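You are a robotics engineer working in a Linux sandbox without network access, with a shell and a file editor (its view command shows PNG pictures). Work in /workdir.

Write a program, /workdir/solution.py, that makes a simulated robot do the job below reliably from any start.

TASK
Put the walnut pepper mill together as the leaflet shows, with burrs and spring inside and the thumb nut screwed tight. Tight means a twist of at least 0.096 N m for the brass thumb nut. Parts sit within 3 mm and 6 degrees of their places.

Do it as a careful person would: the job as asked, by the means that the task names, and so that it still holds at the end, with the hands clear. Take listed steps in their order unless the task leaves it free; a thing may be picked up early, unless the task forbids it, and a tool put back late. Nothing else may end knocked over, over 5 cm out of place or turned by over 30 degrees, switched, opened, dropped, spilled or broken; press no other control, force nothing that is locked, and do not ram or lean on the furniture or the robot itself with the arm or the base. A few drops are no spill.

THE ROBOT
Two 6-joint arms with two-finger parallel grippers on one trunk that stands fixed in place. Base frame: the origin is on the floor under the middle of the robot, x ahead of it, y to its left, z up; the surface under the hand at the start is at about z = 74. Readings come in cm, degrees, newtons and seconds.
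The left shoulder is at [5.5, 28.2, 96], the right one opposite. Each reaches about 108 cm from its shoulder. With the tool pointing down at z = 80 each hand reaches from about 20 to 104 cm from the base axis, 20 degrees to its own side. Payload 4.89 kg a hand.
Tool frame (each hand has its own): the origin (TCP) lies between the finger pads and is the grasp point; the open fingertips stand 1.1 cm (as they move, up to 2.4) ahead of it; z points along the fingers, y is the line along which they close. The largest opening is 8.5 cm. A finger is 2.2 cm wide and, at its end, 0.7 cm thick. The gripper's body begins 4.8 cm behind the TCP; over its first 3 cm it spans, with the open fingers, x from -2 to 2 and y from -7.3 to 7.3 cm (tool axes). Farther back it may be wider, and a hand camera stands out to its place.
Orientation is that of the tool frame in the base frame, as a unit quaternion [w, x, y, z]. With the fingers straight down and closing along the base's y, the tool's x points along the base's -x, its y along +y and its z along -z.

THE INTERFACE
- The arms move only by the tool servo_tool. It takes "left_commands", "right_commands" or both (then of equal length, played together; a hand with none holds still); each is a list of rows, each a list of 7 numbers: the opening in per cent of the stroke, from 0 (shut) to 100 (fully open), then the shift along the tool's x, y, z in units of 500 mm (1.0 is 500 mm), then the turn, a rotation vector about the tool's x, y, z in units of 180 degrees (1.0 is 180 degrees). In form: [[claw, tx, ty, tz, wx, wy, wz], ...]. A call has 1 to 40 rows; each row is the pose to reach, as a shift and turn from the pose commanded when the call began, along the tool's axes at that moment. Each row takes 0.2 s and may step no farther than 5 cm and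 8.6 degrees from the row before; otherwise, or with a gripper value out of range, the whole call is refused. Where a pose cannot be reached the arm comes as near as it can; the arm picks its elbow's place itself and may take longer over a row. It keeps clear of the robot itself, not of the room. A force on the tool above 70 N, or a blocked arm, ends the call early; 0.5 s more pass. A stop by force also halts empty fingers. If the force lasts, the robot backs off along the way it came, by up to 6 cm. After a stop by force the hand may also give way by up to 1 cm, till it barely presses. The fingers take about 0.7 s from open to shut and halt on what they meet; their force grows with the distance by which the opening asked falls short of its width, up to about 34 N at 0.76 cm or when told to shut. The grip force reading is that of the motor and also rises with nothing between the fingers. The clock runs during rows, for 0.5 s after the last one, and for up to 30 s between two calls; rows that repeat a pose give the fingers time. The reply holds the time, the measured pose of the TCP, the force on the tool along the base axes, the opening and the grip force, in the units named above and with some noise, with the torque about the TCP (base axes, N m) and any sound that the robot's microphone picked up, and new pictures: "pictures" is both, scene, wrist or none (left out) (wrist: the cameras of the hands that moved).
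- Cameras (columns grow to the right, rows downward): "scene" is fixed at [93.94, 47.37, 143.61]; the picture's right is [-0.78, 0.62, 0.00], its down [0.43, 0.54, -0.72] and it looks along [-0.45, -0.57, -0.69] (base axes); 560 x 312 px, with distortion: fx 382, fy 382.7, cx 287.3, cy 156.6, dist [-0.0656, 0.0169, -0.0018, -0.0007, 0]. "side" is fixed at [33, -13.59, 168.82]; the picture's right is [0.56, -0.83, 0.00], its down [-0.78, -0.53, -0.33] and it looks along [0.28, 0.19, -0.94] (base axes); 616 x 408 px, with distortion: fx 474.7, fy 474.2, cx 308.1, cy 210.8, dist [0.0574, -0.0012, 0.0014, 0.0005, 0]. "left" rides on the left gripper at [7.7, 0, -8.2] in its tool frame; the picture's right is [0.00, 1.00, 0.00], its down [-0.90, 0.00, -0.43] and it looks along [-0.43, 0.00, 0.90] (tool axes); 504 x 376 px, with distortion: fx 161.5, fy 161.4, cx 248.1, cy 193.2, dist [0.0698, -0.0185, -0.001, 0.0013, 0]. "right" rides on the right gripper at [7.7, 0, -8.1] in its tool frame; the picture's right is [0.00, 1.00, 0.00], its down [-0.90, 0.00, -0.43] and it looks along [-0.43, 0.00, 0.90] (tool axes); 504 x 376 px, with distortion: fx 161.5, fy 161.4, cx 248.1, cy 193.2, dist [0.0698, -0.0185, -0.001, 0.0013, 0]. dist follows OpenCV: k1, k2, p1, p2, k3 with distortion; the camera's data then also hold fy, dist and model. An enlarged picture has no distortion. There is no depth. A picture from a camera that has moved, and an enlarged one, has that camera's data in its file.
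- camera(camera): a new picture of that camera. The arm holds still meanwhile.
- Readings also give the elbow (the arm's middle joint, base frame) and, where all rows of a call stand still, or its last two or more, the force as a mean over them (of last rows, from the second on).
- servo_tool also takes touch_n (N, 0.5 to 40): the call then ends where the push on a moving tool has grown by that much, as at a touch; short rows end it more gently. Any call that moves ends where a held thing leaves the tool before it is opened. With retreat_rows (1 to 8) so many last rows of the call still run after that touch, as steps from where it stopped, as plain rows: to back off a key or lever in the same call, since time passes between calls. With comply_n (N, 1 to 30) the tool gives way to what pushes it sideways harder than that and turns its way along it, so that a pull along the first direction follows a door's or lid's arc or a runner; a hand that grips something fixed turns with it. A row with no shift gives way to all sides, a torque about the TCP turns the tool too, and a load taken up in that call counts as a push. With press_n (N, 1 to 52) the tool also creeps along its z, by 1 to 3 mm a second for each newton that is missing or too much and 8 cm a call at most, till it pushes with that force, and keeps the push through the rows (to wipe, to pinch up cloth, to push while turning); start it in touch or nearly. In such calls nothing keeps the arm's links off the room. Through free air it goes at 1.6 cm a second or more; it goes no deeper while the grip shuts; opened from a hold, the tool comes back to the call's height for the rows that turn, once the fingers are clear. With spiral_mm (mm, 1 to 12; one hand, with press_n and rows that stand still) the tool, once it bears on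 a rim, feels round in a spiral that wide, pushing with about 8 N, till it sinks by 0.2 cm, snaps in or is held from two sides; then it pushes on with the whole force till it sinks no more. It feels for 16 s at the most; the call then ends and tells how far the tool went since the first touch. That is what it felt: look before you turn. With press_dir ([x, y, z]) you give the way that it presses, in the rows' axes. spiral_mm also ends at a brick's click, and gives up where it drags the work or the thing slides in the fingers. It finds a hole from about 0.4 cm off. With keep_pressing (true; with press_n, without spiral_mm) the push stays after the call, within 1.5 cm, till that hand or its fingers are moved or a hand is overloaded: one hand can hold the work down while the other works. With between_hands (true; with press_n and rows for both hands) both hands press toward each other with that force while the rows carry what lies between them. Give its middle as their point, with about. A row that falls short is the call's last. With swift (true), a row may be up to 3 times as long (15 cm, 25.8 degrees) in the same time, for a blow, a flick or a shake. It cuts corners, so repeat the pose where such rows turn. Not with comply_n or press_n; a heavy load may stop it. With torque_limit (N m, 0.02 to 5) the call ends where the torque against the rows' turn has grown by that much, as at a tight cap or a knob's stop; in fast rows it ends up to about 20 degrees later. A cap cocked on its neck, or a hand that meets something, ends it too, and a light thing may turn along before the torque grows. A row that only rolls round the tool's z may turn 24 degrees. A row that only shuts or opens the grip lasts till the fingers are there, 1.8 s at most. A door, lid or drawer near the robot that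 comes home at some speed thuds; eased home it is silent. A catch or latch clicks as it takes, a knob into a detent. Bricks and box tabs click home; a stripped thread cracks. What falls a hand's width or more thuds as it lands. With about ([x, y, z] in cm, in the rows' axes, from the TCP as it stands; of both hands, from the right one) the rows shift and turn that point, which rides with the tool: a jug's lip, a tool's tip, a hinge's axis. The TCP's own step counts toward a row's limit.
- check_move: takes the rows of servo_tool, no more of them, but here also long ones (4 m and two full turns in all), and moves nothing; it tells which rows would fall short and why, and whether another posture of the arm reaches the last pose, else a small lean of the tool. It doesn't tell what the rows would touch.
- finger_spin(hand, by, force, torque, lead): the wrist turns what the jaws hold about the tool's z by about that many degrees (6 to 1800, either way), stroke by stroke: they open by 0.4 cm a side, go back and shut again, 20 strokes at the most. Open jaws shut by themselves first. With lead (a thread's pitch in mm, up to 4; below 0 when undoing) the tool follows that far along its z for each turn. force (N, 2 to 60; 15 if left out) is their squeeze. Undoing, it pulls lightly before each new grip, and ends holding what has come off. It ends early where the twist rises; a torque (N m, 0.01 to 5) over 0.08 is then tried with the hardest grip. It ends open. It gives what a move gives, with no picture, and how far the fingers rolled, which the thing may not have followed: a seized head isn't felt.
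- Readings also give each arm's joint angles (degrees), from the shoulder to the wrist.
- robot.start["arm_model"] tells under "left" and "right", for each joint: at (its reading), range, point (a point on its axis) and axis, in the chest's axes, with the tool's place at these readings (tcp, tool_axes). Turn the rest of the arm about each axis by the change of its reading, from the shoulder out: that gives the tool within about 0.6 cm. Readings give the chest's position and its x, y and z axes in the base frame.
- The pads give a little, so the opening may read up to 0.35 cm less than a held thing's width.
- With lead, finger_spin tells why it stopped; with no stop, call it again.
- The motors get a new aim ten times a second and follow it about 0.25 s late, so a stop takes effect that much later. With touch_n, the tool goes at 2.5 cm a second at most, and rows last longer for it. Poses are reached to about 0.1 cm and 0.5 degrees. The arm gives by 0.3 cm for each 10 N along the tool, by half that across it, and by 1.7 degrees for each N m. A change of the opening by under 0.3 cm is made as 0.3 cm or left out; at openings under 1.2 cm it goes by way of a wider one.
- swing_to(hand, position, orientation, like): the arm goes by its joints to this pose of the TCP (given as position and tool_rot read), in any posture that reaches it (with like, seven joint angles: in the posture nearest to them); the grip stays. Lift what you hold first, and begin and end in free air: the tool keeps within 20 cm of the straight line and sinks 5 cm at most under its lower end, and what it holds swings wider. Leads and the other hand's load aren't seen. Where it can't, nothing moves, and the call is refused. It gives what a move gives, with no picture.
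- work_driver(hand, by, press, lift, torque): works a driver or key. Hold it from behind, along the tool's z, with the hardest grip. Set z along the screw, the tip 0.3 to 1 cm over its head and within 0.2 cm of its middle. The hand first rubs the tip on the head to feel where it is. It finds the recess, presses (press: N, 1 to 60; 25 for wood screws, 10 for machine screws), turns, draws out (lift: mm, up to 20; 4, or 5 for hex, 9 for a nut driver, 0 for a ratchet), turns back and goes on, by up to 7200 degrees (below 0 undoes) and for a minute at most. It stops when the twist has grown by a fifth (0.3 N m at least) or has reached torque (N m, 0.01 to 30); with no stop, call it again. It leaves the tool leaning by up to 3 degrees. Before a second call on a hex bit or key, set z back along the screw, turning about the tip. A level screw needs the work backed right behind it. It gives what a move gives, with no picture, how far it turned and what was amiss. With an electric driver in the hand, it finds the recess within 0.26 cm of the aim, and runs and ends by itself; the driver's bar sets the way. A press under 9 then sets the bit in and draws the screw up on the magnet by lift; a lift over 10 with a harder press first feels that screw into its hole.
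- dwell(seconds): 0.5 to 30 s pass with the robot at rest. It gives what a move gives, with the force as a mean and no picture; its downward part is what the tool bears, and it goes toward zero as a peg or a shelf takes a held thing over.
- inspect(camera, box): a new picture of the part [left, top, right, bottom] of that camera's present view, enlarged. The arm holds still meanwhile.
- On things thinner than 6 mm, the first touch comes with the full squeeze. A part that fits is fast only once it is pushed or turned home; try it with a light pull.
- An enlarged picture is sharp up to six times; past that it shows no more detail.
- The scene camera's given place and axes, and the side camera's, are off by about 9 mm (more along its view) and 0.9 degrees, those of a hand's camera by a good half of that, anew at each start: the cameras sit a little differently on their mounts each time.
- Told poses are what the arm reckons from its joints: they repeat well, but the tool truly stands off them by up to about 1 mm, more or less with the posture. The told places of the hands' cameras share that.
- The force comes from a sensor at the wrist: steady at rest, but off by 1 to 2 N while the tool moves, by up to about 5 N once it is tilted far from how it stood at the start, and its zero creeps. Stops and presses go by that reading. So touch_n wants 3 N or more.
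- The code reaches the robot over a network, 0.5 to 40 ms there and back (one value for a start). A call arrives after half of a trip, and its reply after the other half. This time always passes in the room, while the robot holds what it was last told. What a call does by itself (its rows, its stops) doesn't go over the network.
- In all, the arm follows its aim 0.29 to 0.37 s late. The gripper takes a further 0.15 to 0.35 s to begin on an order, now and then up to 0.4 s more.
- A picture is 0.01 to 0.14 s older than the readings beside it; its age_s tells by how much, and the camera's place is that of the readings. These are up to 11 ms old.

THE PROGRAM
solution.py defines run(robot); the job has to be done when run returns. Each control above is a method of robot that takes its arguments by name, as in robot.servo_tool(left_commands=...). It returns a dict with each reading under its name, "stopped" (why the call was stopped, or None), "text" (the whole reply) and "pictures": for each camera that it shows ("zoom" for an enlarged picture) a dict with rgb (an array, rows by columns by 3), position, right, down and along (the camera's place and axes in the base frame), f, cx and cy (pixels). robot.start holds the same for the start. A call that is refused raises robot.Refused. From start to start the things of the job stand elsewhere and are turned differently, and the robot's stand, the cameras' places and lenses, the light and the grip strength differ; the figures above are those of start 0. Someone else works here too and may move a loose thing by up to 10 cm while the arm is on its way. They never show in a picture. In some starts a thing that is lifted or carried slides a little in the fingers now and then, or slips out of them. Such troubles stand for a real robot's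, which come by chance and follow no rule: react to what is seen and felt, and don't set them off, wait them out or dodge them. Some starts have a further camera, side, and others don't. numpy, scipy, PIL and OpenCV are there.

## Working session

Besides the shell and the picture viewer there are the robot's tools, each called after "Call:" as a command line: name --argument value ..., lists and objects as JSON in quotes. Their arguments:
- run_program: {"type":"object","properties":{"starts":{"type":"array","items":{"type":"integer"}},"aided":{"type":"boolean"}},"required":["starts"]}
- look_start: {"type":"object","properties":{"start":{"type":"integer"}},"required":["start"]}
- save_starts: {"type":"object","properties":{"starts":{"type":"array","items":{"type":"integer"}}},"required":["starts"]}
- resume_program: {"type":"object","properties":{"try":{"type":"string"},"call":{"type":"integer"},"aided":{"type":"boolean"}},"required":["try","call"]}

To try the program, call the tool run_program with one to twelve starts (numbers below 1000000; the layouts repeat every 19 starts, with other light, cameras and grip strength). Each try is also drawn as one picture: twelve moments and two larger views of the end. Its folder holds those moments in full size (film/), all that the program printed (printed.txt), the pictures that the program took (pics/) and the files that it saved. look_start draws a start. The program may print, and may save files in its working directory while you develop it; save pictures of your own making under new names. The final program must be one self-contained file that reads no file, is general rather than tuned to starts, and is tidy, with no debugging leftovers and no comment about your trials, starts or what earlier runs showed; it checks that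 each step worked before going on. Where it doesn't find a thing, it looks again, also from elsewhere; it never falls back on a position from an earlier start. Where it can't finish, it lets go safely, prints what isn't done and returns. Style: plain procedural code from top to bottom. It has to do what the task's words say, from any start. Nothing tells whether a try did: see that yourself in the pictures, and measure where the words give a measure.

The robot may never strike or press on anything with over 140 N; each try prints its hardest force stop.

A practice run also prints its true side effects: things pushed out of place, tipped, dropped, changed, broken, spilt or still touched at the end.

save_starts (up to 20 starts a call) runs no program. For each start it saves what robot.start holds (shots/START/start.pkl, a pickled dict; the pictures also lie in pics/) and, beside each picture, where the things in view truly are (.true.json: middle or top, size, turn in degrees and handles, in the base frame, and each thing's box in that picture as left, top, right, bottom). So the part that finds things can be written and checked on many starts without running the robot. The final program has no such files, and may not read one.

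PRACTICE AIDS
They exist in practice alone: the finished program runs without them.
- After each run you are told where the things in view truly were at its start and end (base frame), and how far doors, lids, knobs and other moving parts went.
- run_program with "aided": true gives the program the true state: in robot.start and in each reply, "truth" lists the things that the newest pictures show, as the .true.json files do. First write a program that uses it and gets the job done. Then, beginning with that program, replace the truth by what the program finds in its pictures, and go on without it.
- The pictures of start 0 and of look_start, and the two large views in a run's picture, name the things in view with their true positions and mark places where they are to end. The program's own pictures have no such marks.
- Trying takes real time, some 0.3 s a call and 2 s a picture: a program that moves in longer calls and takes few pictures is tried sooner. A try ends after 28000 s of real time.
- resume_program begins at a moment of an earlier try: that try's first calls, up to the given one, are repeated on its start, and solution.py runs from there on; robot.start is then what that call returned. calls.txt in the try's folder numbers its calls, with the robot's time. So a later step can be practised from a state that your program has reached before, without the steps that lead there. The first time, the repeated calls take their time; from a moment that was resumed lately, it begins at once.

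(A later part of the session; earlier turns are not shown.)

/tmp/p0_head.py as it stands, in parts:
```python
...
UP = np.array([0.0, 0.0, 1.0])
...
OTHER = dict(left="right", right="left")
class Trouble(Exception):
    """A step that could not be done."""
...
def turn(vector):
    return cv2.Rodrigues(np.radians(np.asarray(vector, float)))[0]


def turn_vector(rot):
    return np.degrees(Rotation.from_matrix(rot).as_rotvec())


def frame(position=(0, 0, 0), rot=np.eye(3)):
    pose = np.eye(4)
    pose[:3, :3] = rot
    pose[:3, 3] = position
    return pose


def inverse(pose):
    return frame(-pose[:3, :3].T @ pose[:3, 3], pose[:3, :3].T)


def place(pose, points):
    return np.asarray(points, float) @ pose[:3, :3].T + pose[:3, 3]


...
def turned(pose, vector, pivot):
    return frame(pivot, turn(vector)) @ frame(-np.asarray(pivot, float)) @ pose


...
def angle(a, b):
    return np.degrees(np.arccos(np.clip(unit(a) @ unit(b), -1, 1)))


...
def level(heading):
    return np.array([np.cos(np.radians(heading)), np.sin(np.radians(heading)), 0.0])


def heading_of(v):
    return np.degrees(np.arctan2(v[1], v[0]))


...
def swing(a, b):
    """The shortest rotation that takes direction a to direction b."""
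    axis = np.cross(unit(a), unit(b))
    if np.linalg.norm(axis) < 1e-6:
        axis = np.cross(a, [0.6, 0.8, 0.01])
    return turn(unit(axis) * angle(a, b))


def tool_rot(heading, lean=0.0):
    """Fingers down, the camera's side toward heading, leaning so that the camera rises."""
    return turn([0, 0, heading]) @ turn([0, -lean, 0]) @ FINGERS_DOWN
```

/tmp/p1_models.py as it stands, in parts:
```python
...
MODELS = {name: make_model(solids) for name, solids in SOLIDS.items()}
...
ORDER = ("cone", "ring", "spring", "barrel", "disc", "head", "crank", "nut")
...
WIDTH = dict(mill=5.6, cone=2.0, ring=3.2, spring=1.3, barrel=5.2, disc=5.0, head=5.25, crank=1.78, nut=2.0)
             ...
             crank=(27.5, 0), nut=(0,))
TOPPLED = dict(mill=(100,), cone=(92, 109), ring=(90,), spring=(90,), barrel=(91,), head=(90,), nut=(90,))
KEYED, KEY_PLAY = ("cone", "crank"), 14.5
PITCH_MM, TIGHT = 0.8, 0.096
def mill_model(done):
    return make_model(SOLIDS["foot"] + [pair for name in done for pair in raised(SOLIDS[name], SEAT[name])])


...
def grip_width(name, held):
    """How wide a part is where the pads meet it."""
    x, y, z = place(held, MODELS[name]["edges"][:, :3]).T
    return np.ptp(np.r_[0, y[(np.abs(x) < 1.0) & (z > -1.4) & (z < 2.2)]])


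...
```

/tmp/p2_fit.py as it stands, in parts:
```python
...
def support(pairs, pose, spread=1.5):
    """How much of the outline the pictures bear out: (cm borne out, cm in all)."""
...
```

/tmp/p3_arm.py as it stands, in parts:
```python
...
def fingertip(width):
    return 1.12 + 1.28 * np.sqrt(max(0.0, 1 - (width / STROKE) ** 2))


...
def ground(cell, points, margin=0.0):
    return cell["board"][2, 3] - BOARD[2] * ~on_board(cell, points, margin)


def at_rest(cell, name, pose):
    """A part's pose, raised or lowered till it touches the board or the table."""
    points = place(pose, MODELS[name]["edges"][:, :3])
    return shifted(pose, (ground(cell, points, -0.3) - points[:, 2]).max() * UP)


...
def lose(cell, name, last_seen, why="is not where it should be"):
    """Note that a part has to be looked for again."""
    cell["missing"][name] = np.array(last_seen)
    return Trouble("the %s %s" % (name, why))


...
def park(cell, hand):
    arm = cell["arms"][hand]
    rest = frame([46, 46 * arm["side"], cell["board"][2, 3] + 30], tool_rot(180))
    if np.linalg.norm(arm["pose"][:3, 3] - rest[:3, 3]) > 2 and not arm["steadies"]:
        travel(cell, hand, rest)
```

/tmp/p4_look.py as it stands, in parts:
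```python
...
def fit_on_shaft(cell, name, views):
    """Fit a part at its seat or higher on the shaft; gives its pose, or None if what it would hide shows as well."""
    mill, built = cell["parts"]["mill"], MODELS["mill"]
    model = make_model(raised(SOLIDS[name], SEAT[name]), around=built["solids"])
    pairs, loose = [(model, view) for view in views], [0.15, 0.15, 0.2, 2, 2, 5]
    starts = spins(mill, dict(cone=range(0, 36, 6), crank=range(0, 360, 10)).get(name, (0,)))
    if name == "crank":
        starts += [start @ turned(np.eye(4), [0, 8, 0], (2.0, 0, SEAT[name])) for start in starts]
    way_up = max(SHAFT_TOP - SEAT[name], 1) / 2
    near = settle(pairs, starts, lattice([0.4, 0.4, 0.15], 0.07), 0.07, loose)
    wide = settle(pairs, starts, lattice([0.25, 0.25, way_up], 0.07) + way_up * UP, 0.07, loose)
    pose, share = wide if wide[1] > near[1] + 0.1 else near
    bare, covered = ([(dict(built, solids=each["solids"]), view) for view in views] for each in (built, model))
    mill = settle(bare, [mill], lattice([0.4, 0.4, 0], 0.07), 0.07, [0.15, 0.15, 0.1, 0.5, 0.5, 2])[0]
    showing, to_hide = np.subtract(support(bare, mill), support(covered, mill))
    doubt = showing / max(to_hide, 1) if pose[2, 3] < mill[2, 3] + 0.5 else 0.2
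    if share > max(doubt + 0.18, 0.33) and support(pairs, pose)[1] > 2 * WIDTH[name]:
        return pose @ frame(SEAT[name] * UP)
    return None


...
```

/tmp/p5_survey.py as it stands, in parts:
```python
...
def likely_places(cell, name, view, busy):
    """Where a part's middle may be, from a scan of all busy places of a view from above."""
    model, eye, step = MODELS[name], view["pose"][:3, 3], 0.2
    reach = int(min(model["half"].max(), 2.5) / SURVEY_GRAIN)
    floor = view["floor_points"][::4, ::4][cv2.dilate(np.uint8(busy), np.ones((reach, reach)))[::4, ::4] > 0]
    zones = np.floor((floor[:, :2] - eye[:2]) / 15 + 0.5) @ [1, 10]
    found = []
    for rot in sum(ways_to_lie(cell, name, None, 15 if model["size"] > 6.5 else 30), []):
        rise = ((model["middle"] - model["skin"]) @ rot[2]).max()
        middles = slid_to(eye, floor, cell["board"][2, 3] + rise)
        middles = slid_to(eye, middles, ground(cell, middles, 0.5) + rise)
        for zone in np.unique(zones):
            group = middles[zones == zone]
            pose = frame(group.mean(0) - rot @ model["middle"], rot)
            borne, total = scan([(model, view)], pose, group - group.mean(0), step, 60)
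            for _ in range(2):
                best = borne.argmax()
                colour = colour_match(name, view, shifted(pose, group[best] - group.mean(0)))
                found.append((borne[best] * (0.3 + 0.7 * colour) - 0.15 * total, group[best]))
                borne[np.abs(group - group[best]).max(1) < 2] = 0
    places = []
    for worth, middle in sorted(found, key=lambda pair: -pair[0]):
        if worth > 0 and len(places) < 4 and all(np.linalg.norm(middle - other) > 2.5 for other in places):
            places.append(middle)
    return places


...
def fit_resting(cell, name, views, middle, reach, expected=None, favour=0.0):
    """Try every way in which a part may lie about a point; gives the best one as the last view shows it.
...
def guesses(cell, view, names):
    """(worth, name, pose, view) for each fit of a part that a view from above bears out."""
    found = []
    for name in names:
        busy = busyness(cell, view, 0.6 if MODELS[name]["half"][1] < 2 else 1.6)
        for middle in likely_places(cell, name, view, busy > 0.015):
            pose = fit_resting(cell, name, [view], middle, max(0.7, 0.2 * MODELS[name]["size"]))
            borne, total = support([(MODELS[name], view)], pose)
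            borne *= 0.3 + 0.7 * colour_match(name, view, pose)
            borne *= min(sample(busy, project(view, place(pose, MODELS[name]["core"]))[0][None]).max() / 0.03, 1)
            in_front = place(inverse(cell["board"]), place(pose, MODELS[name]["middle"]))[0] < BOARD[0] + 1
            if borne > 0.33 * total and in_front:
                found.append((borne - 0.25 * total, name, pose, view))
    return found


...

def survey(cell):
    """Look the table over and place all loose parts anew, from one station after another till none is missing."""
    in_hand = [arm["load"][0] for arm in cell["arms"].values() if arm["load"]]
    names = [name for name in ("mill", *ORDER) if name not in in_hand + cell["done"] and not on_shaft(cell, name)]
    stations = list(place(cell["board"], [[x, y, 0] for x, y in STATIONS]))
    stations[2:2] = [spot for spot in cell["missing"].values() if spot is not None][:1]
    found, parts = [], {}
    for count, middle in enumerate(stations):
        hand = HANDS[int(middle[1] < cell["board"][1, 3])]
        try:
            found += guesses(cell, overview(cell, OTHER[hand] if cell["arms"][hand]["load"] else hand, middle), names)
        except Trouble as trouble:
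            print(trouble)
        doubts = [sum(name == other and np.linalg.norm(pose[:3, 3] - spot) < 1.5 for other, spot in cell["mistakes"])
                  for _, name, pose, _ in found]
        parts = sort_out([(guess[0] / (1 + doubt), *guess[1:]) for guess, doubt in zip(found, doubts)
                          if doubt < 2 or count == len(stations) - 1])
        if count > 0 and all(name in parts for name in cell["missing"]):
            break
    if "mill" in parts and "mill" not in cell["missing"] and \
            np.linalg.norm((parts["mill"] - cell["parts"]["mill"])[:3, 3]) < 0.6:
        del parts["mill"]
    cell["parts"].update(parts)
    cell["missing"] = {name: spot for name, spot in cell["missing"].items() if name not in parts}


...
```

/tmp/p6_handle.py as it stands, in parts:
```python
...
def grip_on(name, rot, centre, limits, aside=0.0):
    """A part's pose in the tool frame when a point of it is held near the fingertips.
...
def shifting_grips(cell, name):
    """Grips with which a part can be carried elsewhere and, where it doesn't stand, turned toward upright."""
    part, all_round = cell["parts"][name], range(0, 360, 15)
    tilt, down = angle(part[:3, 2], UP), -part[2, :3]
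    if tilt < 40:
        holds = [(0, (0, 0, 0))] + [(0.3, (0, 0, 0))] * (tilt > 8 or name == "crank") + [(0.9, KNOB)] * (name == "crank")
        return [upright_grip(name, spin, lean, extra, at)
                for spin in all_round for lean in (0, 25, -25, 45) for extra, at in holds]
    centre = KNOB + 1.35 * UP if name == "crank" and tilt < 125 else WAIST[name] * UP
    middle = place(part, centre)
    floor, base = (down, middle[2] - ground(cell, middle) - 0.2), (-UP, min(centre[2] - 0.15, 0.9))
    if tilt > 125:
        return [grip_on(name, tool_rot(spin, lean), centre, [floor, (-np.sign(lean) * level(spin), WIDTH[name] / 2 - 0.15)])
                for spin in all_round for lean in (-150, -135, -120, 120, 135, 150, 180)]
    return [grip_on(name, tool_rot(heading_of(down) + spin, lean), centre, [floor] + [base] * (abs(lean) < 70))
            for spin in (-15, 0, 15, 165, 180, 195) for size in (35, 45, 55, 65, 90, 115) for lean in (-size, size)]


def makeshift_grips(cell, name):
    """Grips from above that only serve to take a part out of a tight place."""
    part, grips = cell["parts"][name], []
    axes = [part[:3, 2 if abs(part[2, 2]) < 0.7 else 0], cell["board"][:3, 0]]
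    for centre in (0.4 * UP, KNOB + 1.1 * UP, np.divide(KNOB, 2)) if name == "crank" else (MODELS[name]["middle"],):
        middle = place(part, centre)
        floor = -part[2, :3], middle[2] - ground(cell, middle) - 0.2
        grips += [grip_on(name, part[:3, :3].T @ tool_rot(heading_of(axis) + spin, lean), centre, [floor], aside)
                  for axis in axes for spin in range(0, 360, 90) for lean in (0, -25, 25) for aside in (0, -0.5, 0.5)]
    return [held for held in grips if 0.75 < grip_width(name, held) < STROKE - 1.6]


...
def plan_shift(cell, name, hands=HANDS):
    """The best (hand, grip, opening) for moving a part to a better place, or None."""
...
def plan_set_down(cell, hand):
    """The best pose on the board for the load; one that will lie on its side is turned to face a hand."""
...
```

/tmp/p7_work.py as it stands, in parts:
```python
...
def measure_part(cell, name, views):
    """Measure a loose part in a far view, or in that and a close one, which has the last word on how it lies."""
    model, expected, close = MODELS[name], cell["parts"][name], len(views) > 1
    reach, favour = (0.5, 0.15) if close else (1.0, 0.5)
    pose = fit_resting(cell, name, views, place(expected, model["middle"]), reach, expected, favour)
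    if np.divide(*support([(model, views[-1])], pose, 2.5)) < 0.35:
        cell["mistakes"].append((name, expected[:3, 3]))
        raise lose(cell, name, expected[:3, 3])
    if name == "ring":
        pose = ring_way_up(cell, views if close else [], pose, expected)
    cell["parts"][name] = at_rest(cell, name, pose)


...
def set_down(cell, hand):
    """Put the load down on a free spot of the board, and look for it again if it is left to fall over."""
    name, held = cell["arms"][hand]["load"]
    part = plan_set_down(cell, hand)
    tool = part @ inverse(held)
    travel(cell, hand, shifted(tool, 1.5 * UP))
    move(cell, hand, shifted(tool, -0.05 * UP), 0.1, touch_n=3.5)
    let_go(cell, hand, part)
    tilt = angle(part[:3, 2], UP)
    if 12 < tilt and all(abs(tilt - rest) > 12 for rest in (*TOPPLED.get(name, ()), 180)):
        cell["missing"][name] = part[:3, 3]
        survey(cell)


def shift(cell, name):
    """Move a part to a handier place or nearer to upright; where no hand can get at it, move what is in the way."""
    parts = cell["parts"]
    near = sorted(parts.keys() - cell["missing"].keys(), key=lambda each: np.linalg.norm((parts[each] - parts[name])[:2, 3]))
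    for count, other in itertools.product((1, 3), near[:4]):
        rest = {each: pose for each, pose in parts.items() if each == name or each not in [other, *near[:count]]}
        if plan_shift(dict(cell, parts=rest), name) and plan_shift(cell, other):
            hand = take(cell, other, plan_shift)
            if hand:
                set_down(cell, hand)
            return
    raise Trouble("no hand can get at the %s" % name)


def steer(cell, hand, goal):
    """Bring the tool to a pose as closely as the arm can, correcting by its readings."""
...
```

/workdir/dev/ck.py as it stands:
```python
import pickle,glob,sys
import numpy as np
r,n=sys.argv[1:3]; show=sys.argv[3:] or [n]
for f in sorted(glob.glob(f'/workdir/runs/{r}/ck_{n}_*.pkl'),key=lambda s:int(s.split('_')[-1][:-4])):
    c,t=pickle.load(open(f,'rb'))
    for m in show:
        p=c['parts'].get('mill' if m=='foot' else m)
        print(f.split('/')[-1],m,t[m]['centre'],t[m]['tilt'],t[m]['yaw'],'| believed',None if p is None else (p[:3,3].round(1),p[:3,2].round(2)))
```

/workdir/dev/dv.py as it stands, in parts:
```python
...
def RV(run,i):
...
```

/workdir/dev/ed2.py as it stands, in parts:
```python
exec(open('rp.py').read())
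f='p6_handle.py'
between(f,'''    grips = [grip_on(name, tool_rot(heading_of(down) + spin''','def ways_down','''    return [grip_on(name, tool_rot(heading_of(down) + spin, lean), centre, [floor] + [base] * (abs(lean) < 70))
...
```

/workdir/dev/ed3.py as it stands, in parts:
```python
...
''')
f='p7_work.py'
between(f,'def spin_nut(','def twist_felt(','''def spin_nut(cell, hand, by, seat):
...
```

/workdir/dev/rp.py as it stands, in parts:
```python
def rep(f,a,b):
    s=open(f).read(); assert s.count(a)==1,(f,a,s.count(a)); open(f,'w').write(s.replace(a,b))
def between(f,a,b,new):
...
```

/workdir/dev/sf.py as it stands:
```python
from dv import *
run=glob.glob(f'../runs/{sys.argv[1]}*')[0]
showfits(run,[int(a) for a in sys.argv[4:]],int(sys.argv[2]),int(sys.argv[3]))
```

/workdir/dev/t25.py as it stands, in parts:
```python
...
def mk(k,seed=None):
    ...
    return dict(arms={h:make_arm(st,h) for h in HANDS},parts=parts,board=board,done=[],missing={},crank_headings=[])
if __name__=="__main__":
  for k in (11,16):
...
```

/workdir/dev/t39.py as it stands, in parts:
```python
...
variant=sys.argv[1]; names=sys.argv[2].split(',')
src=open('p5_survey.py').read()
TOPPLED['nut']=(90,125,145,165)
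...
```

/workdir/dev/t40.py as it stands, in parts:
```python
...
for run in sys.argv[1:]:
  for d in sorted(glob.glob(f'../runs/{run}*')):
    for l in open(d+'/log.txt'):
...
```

```bash
cd /workdir/dev; cat rp.py; cat > ed5.py <<'E'
from rp import *
rep('p1_models.py','''head=(90,), nut=(90,))''','''head=(90,),
               nut=(90, 125, 145, 165))''')
rep('p5_survey.py','max(0.7, 0.2 *','max(1.6, 0.2 *')
rep('p5_survey.py','len(places) < 4 and all(np.linalg.norm(middle - other) > 2.5','len(places) < 5 and all(np.linalg.norm(middle - other) > 1.8')
rep('p5_survey.py','''        doubts = [sum(name == other and np.linalg.norm(pose[:3, 3] - spot) < 1.5 for other, spot in cell["mistakes"])
                  for _, name, pose, _ in found]
''','''        doubts = [mistakes_at(cell, name, pose) for _, name, pose, _ in found]
''')
rep('p5_survey.py','''def survey(cell):''','''def mistakes_at(cell, name, pose):
    """How often a part has been sought at about this pose in vain."""
    middle = MODELS[name]["middle"]
    return sum(name == other and np.linalg.norm(place(pose - tried, middle)) < 1.5 for other, tried in cell["mistakes"])


def mistake(cell, name, why):
    cell["mistakes"].append((name, cell["parts"][name]))
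    return lose(cell, name, cell["parts"][name][:3, 3], why)


def survey(cell):''')
between('p7_work.py','''    reach, favour = (0.5, 0.15) if close''','''    if name == "ring":
        pose = ring_way_up''','''    reach, favour = (0.5, 0.15) if close else (2.0, 0.5)
    pose = fit_resting(cell, name, views, place(expected, model["middle"]), reach, expected, favour)
    if np.divide(*support([(model, views[-1])], pose, 2.5)) < max(0.45 - 0.05 * mistakes_at(cell, name, expected), 0.3):
        raise mistake(cell, name, "is not where it was seen")
    if angle(pose[:3, 2], UP) < 5:
        pose = turned(pose, turn_vector(swing(pose[:3, 2], UP)), place(pose, model["middle"]))
''')
rep('p7_work.py','''    raise Trouble("no hand can get at the %s" % name)


def steer''','''    raise mistake(cell, name, "lies where no hand can get at it")


def steer''')
rep('p7_work.py','''    name, held = cell["arms"][hand]["load"]
    part = plan_set_down(cell, hand)
''','''    name, held = cell["arms"][hand]["load"]
    park(cell, OTHER[hand])
    part = plan_set_down(cell, hand)
''')
between('p6_handle.py','''    if tilt > 125:
        return [grip_on''','''def makeshift_grips''','''    grips = [grip_on(name, tool_rot(heading_of(down) + spin, lean), centre, [floor] + [base] * (abs(lean) < 70))
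             for spin in (-15, 0, 15, 165, 180, 195) for size in (35, 45, 55, 65, 90, 115) for lean in (-size, size)]
    for spin, lean in itertools.product(all_round if tilt > 125 else (), (-150, -135, -120, 120, 135, 150, 180)):
        flank = -np.sign(lean) * level(spin), WIDTH[name] / 2 - 0.15
        grips.append(grip_on(name, tool_rot(spin, lean), centre, [floor, flank]))
    return grips


''')
E
python ed5.py; grep -n "def swing" -A8 p0_head.py; sed -n 1,200p dry.py
```

```text
def rep(f,a,b):
    s=open(f).read(); assert s.count(a)==1,(f,a,s.count(a)); open(f,'w').write(s.replace(a,b))
def between(f,a,b,new):
    s=open(f).read(); i=s.index(a); j=s.index(b,i) if b else len(s); open(f,'w').write(s[:i]+new+s[j:])
82:def swing(a, b):
83-    """The shortest rotation that takes direction a to direction b."""
84-    axis = np.cross(unit(a), unit(b))
85-    if np.linalg.norm(axis) < 1e-6:
86-        axis = np.cross(a, [0.6, 0.8, 0.01])
87-    return turn(unit(axis) * angle(a, b))
88-
89-
90-def tool_rot(heading, lean=0.0):
# kinematic dry run: fake robot, perfect perception
import sys,json
exec(open('dv.py').read())
import builtins
NAMES['mill foot']='mill'
G=globals()
W={}; S={}
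def say(*a):
    S['log'].append(' '.join(map(str,a)))
    if S['verbose']: builtins.print('%5.0f'%S['t'],*a)
G['print']=lambda *a: say('PRINT',*a)
def layout(k,rng):
    st=L(f'../shots/{k}/start.pkl'); T={}
    for f in glob.glob(f'../shots/{k}/pics/*.true.json'):
        j=json.load(open(f)); j=j['things'] if isinstance(j,dict) else j
        for t in j: T[t['name']]=t
    b=T['grey plastic board']; board=frame(b['centre'][:2]+[b['foot_top_z'][1]],turn([0,0,b['yaw']+90])); c=dict(board=board)
    parts={}
    for n,t in T.items():
        if n not in NAMES: continue
        n=NAMES[n]; p=truth_pose(t)
        if t['tilt']>5:
            mid=np.array(t['centre'])
            if t['tilt']<40:
                l=place(inverse(board),mid); out=board[:3,0]*np.sign(l[0]) if abs(l[0])/14>abs(l[1])/28 else board[:3,1]*np.sign(l[1])
                rot=turn(np.cross(UP,out)*t['tilt'])@turn([0,0,t['yaw']])
            else: rot=turn(level(rng.uniform(0,360))*t['tilt'])
            p=frame(mid-rot@MODELS[n]['middle'],rot)
        parts[n]=at_rest(c,n,p)
    return st,board,parts
def fall(n,pose,rng):
    tilt=angle(pose[:3,2],UP); half=MODELS[n]['half']; steep=np.degrees(np.arctan2(half[:2].max(),half[2]))
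    if n=='crank': steep=50
    rests=[0,*TOPPLED.get(n,()),180]
    if tilt<steep-3: r=0
    else: r=min(rests[1:],key=lambda r:abs(r-tilt)) if len(rests)>2 else (0 if tilt<88 else 180)
    if n=='spring' and r==180: pose=pose@frame(2.4*UP,turn([180,0,0])); r=0; tilt=180-tilt
    ax=unit(np.cross(UP,pose[:3,2])) if 0.01<tilt<179.99 else np.array([1.,0,0])
    pose=turned(pose,ax*(r-tilt),place(pose,MODELS[n]['middle']))
    return at_rest(S,n,pose)
class Fake:
    class Refused(Exception): pass
    def __init__(s,st):
        s.start=st; s.arms={h:make_arm(st,h) for h in HANDS}
    def reply(s,stopped=None):
        r=dict(stopped=stopped,text='',time=S['t'])
        for h,a in s.arms.items():
            x,y,z,w=Rotation.from_matrix(a['pose'][:3,:3]).as_quat(); stn=posture(a,a['pose'],12)
            r.update({h+'_position':list(a['pose'][:3,3]),h+'_tool_rot':[w,x,y,z],h+'_grip_width':a['width'],h+'_wrist_torque':[0,0,S.get('tw',0)],h+'_joint angles':[0]*7})
        return r
    def dwell(s,seconds): S['t']+=seconds; return s.reply()
    def finger_spin(s,hand,by,**k): S['t']+=60; S['spun']=S.get('spun',0)+by; return s.reply('twist' if S['spun']>2000 else None)
    def servo_tool(s,touch_n=None,**k):
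        (key,rows),=k.items(); hand=key[:-9]; a=s.arms[hand]; assert 1<=len(rows)<=40
        start=prev=a['pose']; S['calls']+=1; S['t']+=.5+.2*len(rows)
        for r in rows:
            p=start@frame(np.array(r[1:4])*50,turn(np.array(r[4:])*180)); d=inverse(prev)@p; tv=turn_vector(d[:3,:3])
            if np.linalg.norm(d[:3,3])>5 or np.linalg.norm(tv)>(24 if np.linalg.norm(tv[:2])<.01 and np.linalg.norm(d[:3,3])<.01 else 8.6): say('!! REFUSED step',d[:3,3],tv); raise s.Refused('step')
            prev=p
        if S.get('spun',0)>2000 and a['load'] and a['width']<2.2: S['tw']=S.get('tw',0)+.05
        worst=(9,None)
        for r in rows:
            p=start@frame(np.array(r[1:4])*50,turn(np.array(r[4:])*180)); a['pose']=p; want=r[0]/100*STROKE
            if posture(a,p,8) is None: say('!! posture',hand,p[:3,3])
            if a['load']:
                n,held=a['load']
                if want>a['width']+.3:
                    pose=p@held; a['load']=None; a['width']=want
                    if n!='mill' and np.linalg.norm((pose-W['mill'])[:2,3])<.8:
                        say('seated',n,'from',np.round(pose[2,3]-W['mill'][2,3]-SEAT[n],2)); S['on'][n]=frame([0,0,SEAT[n]],inverse(W['mill'])[:3,:3]@pose[:3,:3])
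                    else: W[n]=fall(n,pose,S['rng']); say('put',n,W[n][:3,3],'tilt %.0f -> %.0f'%(angle(pose[:3,2],UP),angle(W[n][:3,2],UP)))
            elif want<.3 and a['width']>.3:
                a['width']=0
                for n,pose in [(n,W['mill']@q) for n,q in S['on'].items() if n=='nut']+sorted(W.items(),key=lambda e:np.linalg.norm((e[1]@frame(MODELS[e[0]]['middle']*[0,0,1])-p)[:2,3])):
                    if np.linalg.norm(place(inverse(p)@pose,MODELS[n]['core'])-[0,0,1.5],axis=1).min()<(2.2 if n=='barrel' else 1.5):
                        held=inverse(p)@pose; a['width']=grip_width(n,held)
                        if not (n=='mill' and S['cell']['arms'][hand]['steadies']):
                            a['load']=n,held; W.pop(n,None); S['on'].pop(n,None); say('took',n,hand,'tilt %.0f'%angle(pose[:3,2],UP),'lean %.0f'%angle(p[:3,2],-UP))
                        break
            elif want>.3: a['width']=want
            c=dict(board=S['board'],parts={n:q for n,q in W.items() if not(n=='mill' and S['cell']['arms'][hand]['steadies'])},arms=s.arms)
            room=room_at(c,hand,p,a['width'],obstacles(c,hand),leeway=8)
            if -8<room<worst[0]: worst=(room,p[:3,3])
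        if worst[0]<-.12: say('!! room %.2f'%worst[0],hand,worst[1],a['load'] and a['load'][0],'w',a['width'])
        a=s.arms[hand]
        if a['load'] and S['rng'].random()<S['slip'] and a['load'][0]!='mill' and not S['cell']['arms'][hand]['screwing'] and abs(a['pose'][2,3]-start[2,3])>.5 and np.linalg.norm((a['pose']-W['mill'])[:2,3])>6:
            n,held=a['load']; a['load']=None; a['width']=0; W[n]=scatter(n,(a['pose']@held)[:3,3],3); say('SLIP',n,W[n][:3,3],'tilt %.0f'%angle(W[n][:3,2],UP)); return s.reply('left the tool')
        return s.reply()
def scatter(n,near,r):
    rng=S['rng']
    for k in range(1000):
        spot=near+rng.normal(0,r+k/100,3); way=ways_to_lie(dict(board=S['board'],done=[]),n,None,9); way=way[rng.integers(len(way))]; rot=way[rng.integers(len(way))]
        p=at_rest(S,n,frame(spot-rot@MODELS[n]['middle'],rot)); sk=place(p,MODELS[n]['skin']); ob=on_board(S,sk)
        if ob.any()!=ob.all() or place(inverse(S['board']),sk)[:,0].max()>13: continue
        if all(np.linalg.norm(sk[:,None,:2]-place(q,MODELS[m]['skin'])[None,:,:2],axis=2).min()>.5 for m,q in W.items() if m!=n): return p
def find_board(cell):
    S['cell']=cell
    for hand,arm in cell['arms'].items():
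        move(cell,hand,lifted(arm['aim'],TABLE+36)); move(cell,hand,frame([62,22*arm['side'],TABLE+36],tool_rot(180)))
        arm['lens']=arm['mount']=inverse(tool_of(cell['robot'].start,hand))@camera_of(cell['robot'].start['pictures'][hand])
    cell['board']=S['board']
def overview(cell,hand,middle):
    park(cell,OTHER[hand]); stand=frame([middle[0]+3.5,middle[1],cell['board'][2,3]+SURVEY_HEIGHT-8],tool_rot(180))
    while posture(cell['arms'][hand],stand) is None: stand=eased(cell['arms'][hand],stand,.2)
    travel(cell,hand,stand,STROKE); return middle
def guesses(cell,view,names): return [(1,n,W[n],view) for n in names if n in W and np.abs(W[n][:2,3]-view[:2]).max()<20]
def sort_out(found): return {n:p for _,n,p,_ in found}
def look(cell,hand,points,margin=0): S['t']+=1; S['looks']+=1; return dict(blocks=[])
def find_in_hand(cell,hand): cell['arms'][hand]['load']=cell['robot'].arms[hand]['load']
def measure_part(cell,name,views): cell['parts'][name]=W[name]
def fit_mill(cell,views): cell['parts']['mill']=frame(W['mill'][:3,3],turn([0,0,heading_of(cell['parts']['mill'][:3,0])])); W['mill']=cell['parts']['mill']
def find_on_shaft(cell,hand,name):
    mill,arm=cell['parts']['mill'],cell['arms'][hand]
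    choices={heading:(0,frame(place(mill,(SHAFT_TOP+6)*UP),tool_rot(heading))) for heading in (180,110,250)}; choices['as it is']=0.5,arm['aim']
    _,views=views_of_mill(cell,hand,choices,0.5,None)
    if len(views)<2: say('one view only',name)
    if name not in S['on']: return None
    cell['parts'][name]=W['mill']@S['on'][name]
    if name=='crank': W['mill']=frame(W['mill'][:3,3],cell['parts'][name][:3,:3]); S['on'][name]=frame(SEAT[name]*UP)
    return 0.
def dry(k,seed,slip=0.,verbose=False,scramble=0):
    rng=np.random.default_rng(seed); MODELS['mill']=mill_model([]); st,board,parts=layout(k,rng)
    S.clear(); S.update(board=board,t=0,calls=0,looks=0,log=[],verbose=verbose,rng=rng,slip=slip,on={}); W.clear(); W.update(parts)
    for n in rng.permutation(ORDER)[:scramble]: W[n]=scatter(n,W[n][:3,3],4); say('scrambled',n,W[n][:3,3],'tilt %.0f'%angle(W[n][:3,2],UP))
    t=time.time(); run(Fake(st))
    odd=[l for l in S['log'] if l.startswith(('!!','one view')) or l.startswith('PRINT') and not l.endswith((' is on','together','N m','the fingers'))]
    builtins.print(k,seed,S['log'][-1],'| t %.0f calls %d cpu %.0f'%(S['t'],S['calls'],time.time()-t),'moves',' '.join(l.split()[1] for l in S['log'] if l.startswith('put')),'slips',sum(l.startswith('SLIP') for l in S['log']),flush=True)
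    for l in list(dict.fromkeys(odd))[:5]: builtins.print('     ',odd.count(l),'x',l)
if __name__=='__main__':
    a=sys.argv[1:]
    for k in eval(a[0]): dry(k%19,k,float(a[1]),bool(int(a[2])),int(a[3]))
```

```bash
cd /workdir/dev; cat > t41.py <<'E'
exec(open('t25.py').read().replace('__name__=="__main__"',"False"))
P=builtins.print
for tilt in (90,125,141,166,180):
  for hd in (0,90,180,270):
    cell=mk(5); cell['parts']={n:p for n,p in cell['parts'].items() if n in('nut',)}
    cell['parts']['mill']=frame([62.7,0,75.2])
    cell['parts']['nut']=at_rest(cell,'nut',frame([61.4,-11.5,76],turn(level(hd)*tilt)))
    hand,held,op=plan_shift(cell,'nut'); tool=cell['parts']['nut']@inverse(held)
    arm=cell['arms'][hand]; arm['load']='nut',held; arm['width']=2; arm['pose']=tool; del cell['parts']['nut']
    o=cell['arms'][OTHER[hand]]; o['pose']=frame([46,46*o['side'],105],tool_rot(180))
    q=plan_set_down(cell,hand); t2=q@inverse(held)
    low=min(place(t2,[[x,0,fingertip(2)] for x in (-1.1,1.1)])[:,2])-75.2
    P(tilt,hd,hand,'lean %.0f'%angle(tool[:3,2],-UP),'held',held[:3,3],'width %.2f'%grip_width('nut',held),'-> tilt %.0f lean %.0f sharp corner %.2f'%(angle(q[:3,2],UP),angle(t2[:3,2],-UP),low))
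E
OMP_NUM_THREADS=1 python t41.py
```

```text
90 0 right lean 55 held [0.412 0.    2.794] width 2.00 -> tilt 0 lean 35 sharp corner -0.04
90 90 right lean 35 held [0.911 0.    2.56 ] width 2.00 -> tilt 0 lean 55 sharp corner -0.04
90 180 right lean 0 held [0.7   0.    1.564] width 2.00 -> tilt 35 lean 55 sharp corner -0.27
90 270 right lean 45 held [-0.672 -0.     2.717] width 2.00 -> tilt 0 lean 45 sharp corner -0.05
125 0 right lean 60 held [0.913 0.    2.738] width 1.98 -> tilt 10 lean 55 sharp corner 0.22
125 90 right lean 35 held [0.495 0.    1.567] width 2.00 -> tilt 35 lean 55 sharp corner -0.43
125 180 right lean 10 held [ 0.597 -0.     1.188] width 2.00 -> tilt 90 lean 25 sharp corner -0.28
125 270 right lean 35 held [-0.495  0.     1.567] width 2.00 -> tilt 35 lean 55 sharp corner -0.43
141 0 right lean 51 held [ 0.432 -0.     1.491] width 2.00 -> tilt 40 lean 50 sharp corner -0.49
141 90 right lean 26 held [0.503 0.    1.247] width 2.00 -> tilt 90 lean 25 sharp corner -0.26
141 180 right lean 6 held [ 0.479 -0.     0.931] width 2.00 -> tilt 90 lean 45 sharp corner -0.45
141 270 right lean 51 held [-0.432  0.     1.491] width 2.00 -> tilt 40 lean 50 sharp corner -0.49
166 0 right lean 51 held [ 0.373 -0.     1.19 ] width 2.00 -> tilt 90 lean 25 sharp corner -0.37
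166 90 right lean 31 held [ 0.334 -0.     1.048] width 2.00 -> tilt 90 lean 45 sharp corner -0.47
166 180 right lean 59 held [ 0.223 -0.     0.942] width 2.00 -> tilt 102 lean 32 sharp corner -0.46
166 270 right lean 51 held [-0.373  0.     1.19 ] width 2.00 -> tilt 90 lean 25 sharp corner -0.37
180 0 right lean 45 held [-0.265 -0.     1.009] width 2.00 -> tilt 102 lean 32 sharp corner -0.38
180 90 right lean 45 held [-0.265 -0.     1.009] width 2.00 -> tilt 102 lean 32 sharp corner -0.38
180 180 right lean 45 held [-0.265 -0.     1.009] width 2.00 -> tilt 102 lean 32 sharp corner -0.38
180 270 right lean 45 held [-0.265  0.     1.009] width 2.00 -> tilt 102 lean 32 sharp corner -0.38
```

```bash
cd /workdir/dev; cat > ed5.py <<'E'
from rp import *
between('p6_handle.py','''    floor, base = (down, middle[2]''','''def makeshift_grips''','''    floor, grips = (down, middle[2] - ground(cell, middle) - 0.2), []
    for spins_tried, leans in ((heading_of(down) + np.array([-15, 0, 15, 165, 180, 195]), (35, 45, 55, 65, 90, 115)),
                               (all_round if tilt > 125 else (), (120, 135, 150, 180))):
        for spin, lean, sign in itertools.product(spins_tried, leans, (-1, 1)):
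            landing = tool_rot(spin, sign * (0 if lean < 70 else 35 if lean < 100 else 90))[:, 2]
            reach = min(((MODELS[name]["skin"] - centre) @ landing).max() - 0.15, 0.9 if lean < 70 else np.inf)
            grips.append(grip_on(name, tool_rot(spin, sign * lean), centre, [floor, (landing, reach)]))
    return grips


''')
rep('p6_handle.py','''    """Grips with which a part can be carried elsewhere and, where it doesn't stand, turned toward upright."""''','''    """Grips with which a part can be carried elsewhere and, where it doesn't stand, turned toward upright.

    The pads keep clear of the floor both as the part lies now and as it will land.
    """''')
E
python ed5.py; OMP_NUM_THREADS=1 python t41.py
```

```text
90 0 right lean 55 held [0.412 0.    2.794] width 2.00 -> tilt 0 lean 35 sharp corner -0.04
90 90 right lean 35 held [0.911 0.    2.56 ] width 2.00 -> tilt 0 lean 55 sharp corner -0.04
90 180 right lean 0 held [ 0.891 -0.     1.698] width 2.00 -> tilt 35 lean 55 sharp corner -0.03
90 270 right lean 45 held [-0.672 -0.     2.717] width 2.00 -> tilt 0 lean 45 sharp corner -0.05
125 0 right lean 60 held [0.913 0.    2.738] width 1.98 -> tilt 10 lean 55 sharp corner 0.22
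125 90 right lean 35 held [0.815 0.    1.791] width 2.00 -> tilt 35 lean 55 sharp corner -0.04
125 180 right lean 10 held [ 0.714 -0.     1.438] width 2.00 -> tilt 90 lean 25 sharp corner -0.00
125 270 right lean 35 held [-0.822  0.     1.797] width 2.00 -> tilt 35 lean 55 sharp corner -0.03
141 0 right lean 51 held [0.756 0.    1.891] width 2.00 -> tilt 35 lean 55 sharp corner -0.03
141 90 right lean 26 held [0.61  0.    1.477] width 2.00 -> tilt 90 lean 25 sharp corner -0.01
141 180 right lean 6 held [0.767 0.    1.22 ] width 2.00 -> tilt 90 lean 45 sharp corner -0.04
141 270 right lean 51 held [-0.756  0.     1.891] width 2.00 -> tilt 35 lean 55 sharp corner -0.03
166 0 right lean 52 held [ 0.529 -0.     1.519] width 2.00 -> tilt 90 lean 25 sharp corner -0.01
166 90 right lean 47 held [ 0.554 -0.     1.491] width 2.00 -> tilt 90 lean 30 sharp corner -0.03
166 180 right lean 59 held [ 0.532 -0.     1.455] width 2.00 -> tilt 90 lean 45 sharp corner -0.04
166 270 right lean 52 held [-0.529  0.     1.519] width 2.00 -> tilt 90 lean 25 sharp corner -0.01
180 0 right lean 45 held [-0.615  0.     1.36 ] width 2.00 -> tilt 90 lean 45 sharp corner -0.05
180 90 right lean 45 held [ 0.615 -0.     1.36 ] width 2.00 -> tilt 90 lean 45 sharp corner -0.05
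180 180 right lean 45 held [-0.615  0.     1.36 ] width 2.00 -> tilt 90 lean 45 sharp corner -0.05
180 270 right lean 45 held [ 0.615 -0.     1.36 ] width 2.00 -> tilt 90 lean 45 sharp corner -0.05
```

```bash
cd /workdir/dev; export OMP_NUM_THREADS=1; (python dry.py "[5,11,16,12,18,2,3,4]" 0.03 0 3 > d1.txt 2>&1 &); cat ../runs/025_start51/printed.txt; python ck.py 025_start51 disc; grep -n "rest disc\|fit \['disc\|PRINT\|left the" ../runs/025_start51/log.txt | cut -c1-200 | head -30
```

```text
413 #181 the disc has slipped out of the fingers
447 #194 the disc is not where it should be
621 #266 the head has slipped out of the fingers
1107 #421 the nut stands a twist of 0.26 N m
1136 #434 the mill is put together
ck_disc_169.pkl disc [85.5, -7.2, 75.7] 0 108.0 | believed (array([85.5, -7.2, 75.2]), array([0., 0., 1.]))
ck_disc_186.pkl disc [87.6, -4.1, 75.7] 0 165.0 | believed (array([83.2, 11.8, 85.2]), array([0., 0., 1.]))
ck_disc_215.pkl disc [87.6, -4.1, 75.7] 0 165.0 | believed (array([87.5, -4. , 75.2]), array([ 0., -0.,  1.]))
111:200.4 PRINT the cone is on
165:269.8 PRINT the ring is on
215:333.7 PRINT the spring is on
263:389.3 PRINT the barrel is on
268:394.0    rest disc [54] 0.76 [85.6  -7.33 75.2 ] z [-0.  0.  1.] yaw 0.1
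272:401.5    rest disc [54, 55] 0.55 [85.59 -7.25 75.18] z [-0.  0.  1.] yaw 1.6
278:409.2    fit ['disc'] [56] 0.66 [-1.07 -0.    2.53] z [ 0.46  0.02 -0.89] yaw -74.1
279:409.2    fit ['disc'] [56] 0.71 [-1.03 -0.02  2.48] z [ 0.43  0.05 -0.9 ] yaw -77.1
280:411.7 #180 servo_tool left 10 {} [85.5  -6.98 91.33] F [-2.9, 0.5, 0.9] T [-0.03, -0.34, 0.22] w 3.76 j7 127.4 stopped in row 8 (left hand): the held thing left the tool; the commanded pose is now
282:413.2 PRINT the disc has slipped out of the fingers
302:447.3 PRINT the disc is not where it should be
336:526.9    rest disc [72] 0.75 [87.72 -4.06 75.2 ] z [ 0. -0.  1.] yaw -0.6
340:534.2    rest disc [72, 73] 0.62 [87.64 -4.06 75.19] z [ 0. -0.  1.] yaw -0.2
346:541.3    fit ['disc'] [74] 0.68 [-1.1   0.04  2.52] z [ 0.46 -0.04 -0.89] yaw -4.7
347:541.3    fit ['disc'] [74] 0.69 [-1.02  0.04  2.45] z [ 0.42 -0.04 -0.91] yaw -0.3
357:559.1    fit ['disc'] [77] 0.66 [-1.01  0.    2.41] z [ 0.46 -0.   -0.89] yaw -0.4
358:559.1    fit ['disc'] [77] 0.68 [-1.05 -0.01  2.45] z [ 0.47  0.03 -0.88] yaw -8.1
384:585.7 PRINT the disc is on
404:619.3 #265 servo_tool left 10 {} [ 75.09 -10.45  88.37] F [-2.5, 0.7, 0.4] T [-0.07, -0.31, 0.21] w 1.99 j7 112.9 stopped in row 6 (left hand): the held thing left the tool; the commanded pose is 
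406:620.8 PRINT the head has slipped out of the fingers
482:758.3 PRINT the head is on
530:822.3 PRINT the crank is on
623:1106.6 PRINT the nut stands a twist of 0.26 N m
640:1130.5 PRINT the nut is on
642:1135.9 PRINT the mill is put together
```

```bash
cd /workdir/dev; sed -n 282,303p ../runs/025_start51/log.txt | cut -c1-150; python sf.py 025_start51 500 2 57 58
```

```text
413.2 PRINT the disc has slipped out of the fingers
414.6 #182 servo_tool left 4 {} [85.53 -6.99 94.46] F [-2.6, 0.6, 0.6] T [-0.05, -0.31, 0.19] w 0.0 j7 127.4  
419.4 #183 servo_tool left 20 {} [ 46.05  46.04 105.08] F [-0.1, 1.0, 0.0] T [-0.12, -0.02, 0.01] w 0.0 j7 -25.4  
421.4 #184 servo_tool right 3 {} [ 46.05 -46.01 105.23] F [0.2, 0.1, -0.5] T [-0.01, 0.02, -0.02] w 1.51 j7 -25.2  
425.6 #185 servo_tool right 18 {} [78.34  5.73 95.93] F [0.3, -0.1, 0.4] T [0.03, 0.04, -0.06] w 1.51 j7 94.3  
425.6 #186 view 57 right [266. 122. 363. 195.]
425.6    fit [] [57] 0.66 [83.18 11.82 75.55] z [0. 0. 1.] yaw -77.2
425.6    fit [] [57] 0.66 [83.2  11.82 75.56] z [-0.  0.  1.] yaw -76.6
425.6    fit [] [57] 0.50 [83.54 11.8  75.1 ] z [-0.  0.  1.] yaw -79.1
425.6 == find_on_shaft ['right', 'disc'] -> 0.46427480213679395
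425.6 checkpoint disc 186
425.6 == stands_well [] -> True
431.9 #187 servo_tool right 18 {} [ 46.01 -46.05 105.26] F [0.5, 0.5, -0.5] T [-0.06, 0.09, -0.02] w 1.51 j7 -25.2  
437.0 #188 servo_tool left 22 {} [83.11 11.95 94.41] F [-2.8, 1.2, 1.4] T [-0.13, -0.27, 0.13] w 6.65 j7 143.1  
438.3 #189 servo_tool left 1 {} [83.08 11.96 94.41] F [-2.8, 1.2, 1.5] T [-0.11, -0.27, 0.13] w 6.65 j7 143.0  
440.4 #190 servo_tool left 5 {'touch_n': 10} [83.08 11.99 91.2 ] F [-2.6, 1.1, 1.7] T [-0.1, -0.24, 0.13] w 6.65 j7 143.0  
441.5 #191 servo_tool left 2 {} [83.07 11.96 90.16] F [-2.9, 0.9, 1.7] T [-0.07, -0.28, 0.16] w 6.65 j7 143.0  
443.5 #192 servo_tool left 7 {'touch_n': 6} [83.06 12.   87.68] F [-2.8, 1.1, 1.6] T [-0.11, -0.27, 0.14] w 6.65 j7 143.0  
445.5 #193 servo_tool left 3 {} [83.06 11.95 87.85] F [-3.3, 1.0, 4.6] T [-0.08, -0.25, 0.11] w 0.68 j7 143.0  
447.3 #194 servo_tool left 3 {} [83.07 11.94 87.62] F [-2.7, 1.0, 1.6] T [-0.1, -0.26, 0.14] w 6.6 j7 142.9  
447.3 PRINT the disc is not where it should be
449.1 #195 servo_tool left 6 {} [83.03 11.96 94.47] F [-2.7, 0.6, 1.1] T [-0.06, -0.29, 0.14] w 6.6 j7 142.9  
```

View /workdir/pics/s.png

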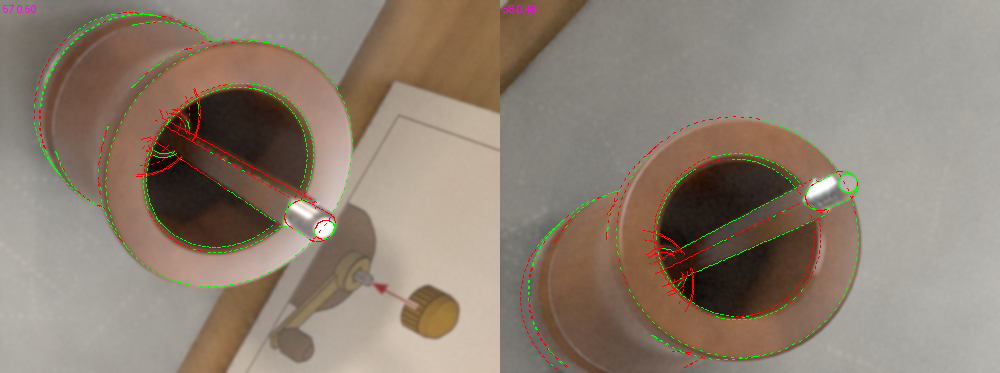

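```bash
cd /workdir/dev; cat > t42.py <<'E'
from dv import *
import re,dv
src=open('p4_look.py').read()
src=src.replace('''    if share > max(doubt''','''    REC.update(share=share,doubt=doubt,raw=showing/max(to_hide,1),showing=showing,to_hide=to_hide,h=pose[2,3]-mill[2,3],tot=support(pairs,pose)[1],pose=pose,mill=mill)
    if share > max(doubt''')
dv.REC={}; exec(src,dv.__dict__)
out=[]
for run in sys.argv[2:]:
  for d in sorted(glob.glob(f'../runs/{run}*')):
    if not os.path.exists(d+'/log.txt'): continue
    last=None
    for l in open(d+'/log.txt'):
        m=re.search(r'fit \[\] \[([\d, ]+)\]',l)
        if m: last=[int(x) for x in m.group(1).split(',')]
        m=re.search(r"find_on_shaft \['(\w+)', '(\w+)'\] -> (\S+)",l)
        if not m: continue
        n=m.group(2); vs=[RV(d,i) for i in last]; z=vs[0]['z']; T=vs[-1]['z']['truth']
        on=np.linalg.norm(np.subtract(T[n]['centre'],T['foot']['centre'])[:2])<(3 if n=='crank' else .8) and T[n]['centre'][2]>76.9
        cases=[(n,z['done'],on)]
        if on and n!='nut' and n!='crank': cases.append((ORDER[ORDER.index(n)+1],z['done']+[n],False))
        for name,done,truth in cases:
            MODELS['mill']=mill_model(done); cell=dict(parts=dict(mill=z['parts']['mill']),done=done)
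            for sub in ([vs] if len(vs)>1 else [])+[[vs[0]]]:
                r=dv.fit_on_shaft(cell,name,sub)
                out.append(dict(dv.REC,name=name,truth=truth,said=r is not None,run=d,ids=[v['id'] for v in sub],done=done,mill0=z['parts']['mill']))
    pickle.dump(out,open(sys.argv[1],'wb'))
E
export OMP_NUM_THREADS=1; time python t42.py os1.pkl 025; cat d1.txt
```

```text
5 5 PRINT the mill is put together | t 1123 calls 340 cpu 91 moves spring barrel barrel crank nut nut slips 1
      1 x !! room -2.41 left [63.111  2.065 77.072] crank w 1.8091211277635353
      1 x !! room -2.14 left [63.111  2.065 77.072] None w 3.0091211277635352
11 11 PRINT the mill is put together | t 1241 calls 395 cpu 116 moves mill cone cone ring ring ring head head crank slips 2
16 16 PRINT the mill is put together | t 978 calls 293 cpu 60 moves spring head head slips 1
12 12 PRINT the mill is put together | t 879 calls 254 cpu 42 moves head slips 1
18 18 PRINT the mill is put together | t 990 calls 294 cpu 52 moves spring disc slips 2
real	5m35.863s
user	5m27.111s
sys	0m2.039s
```

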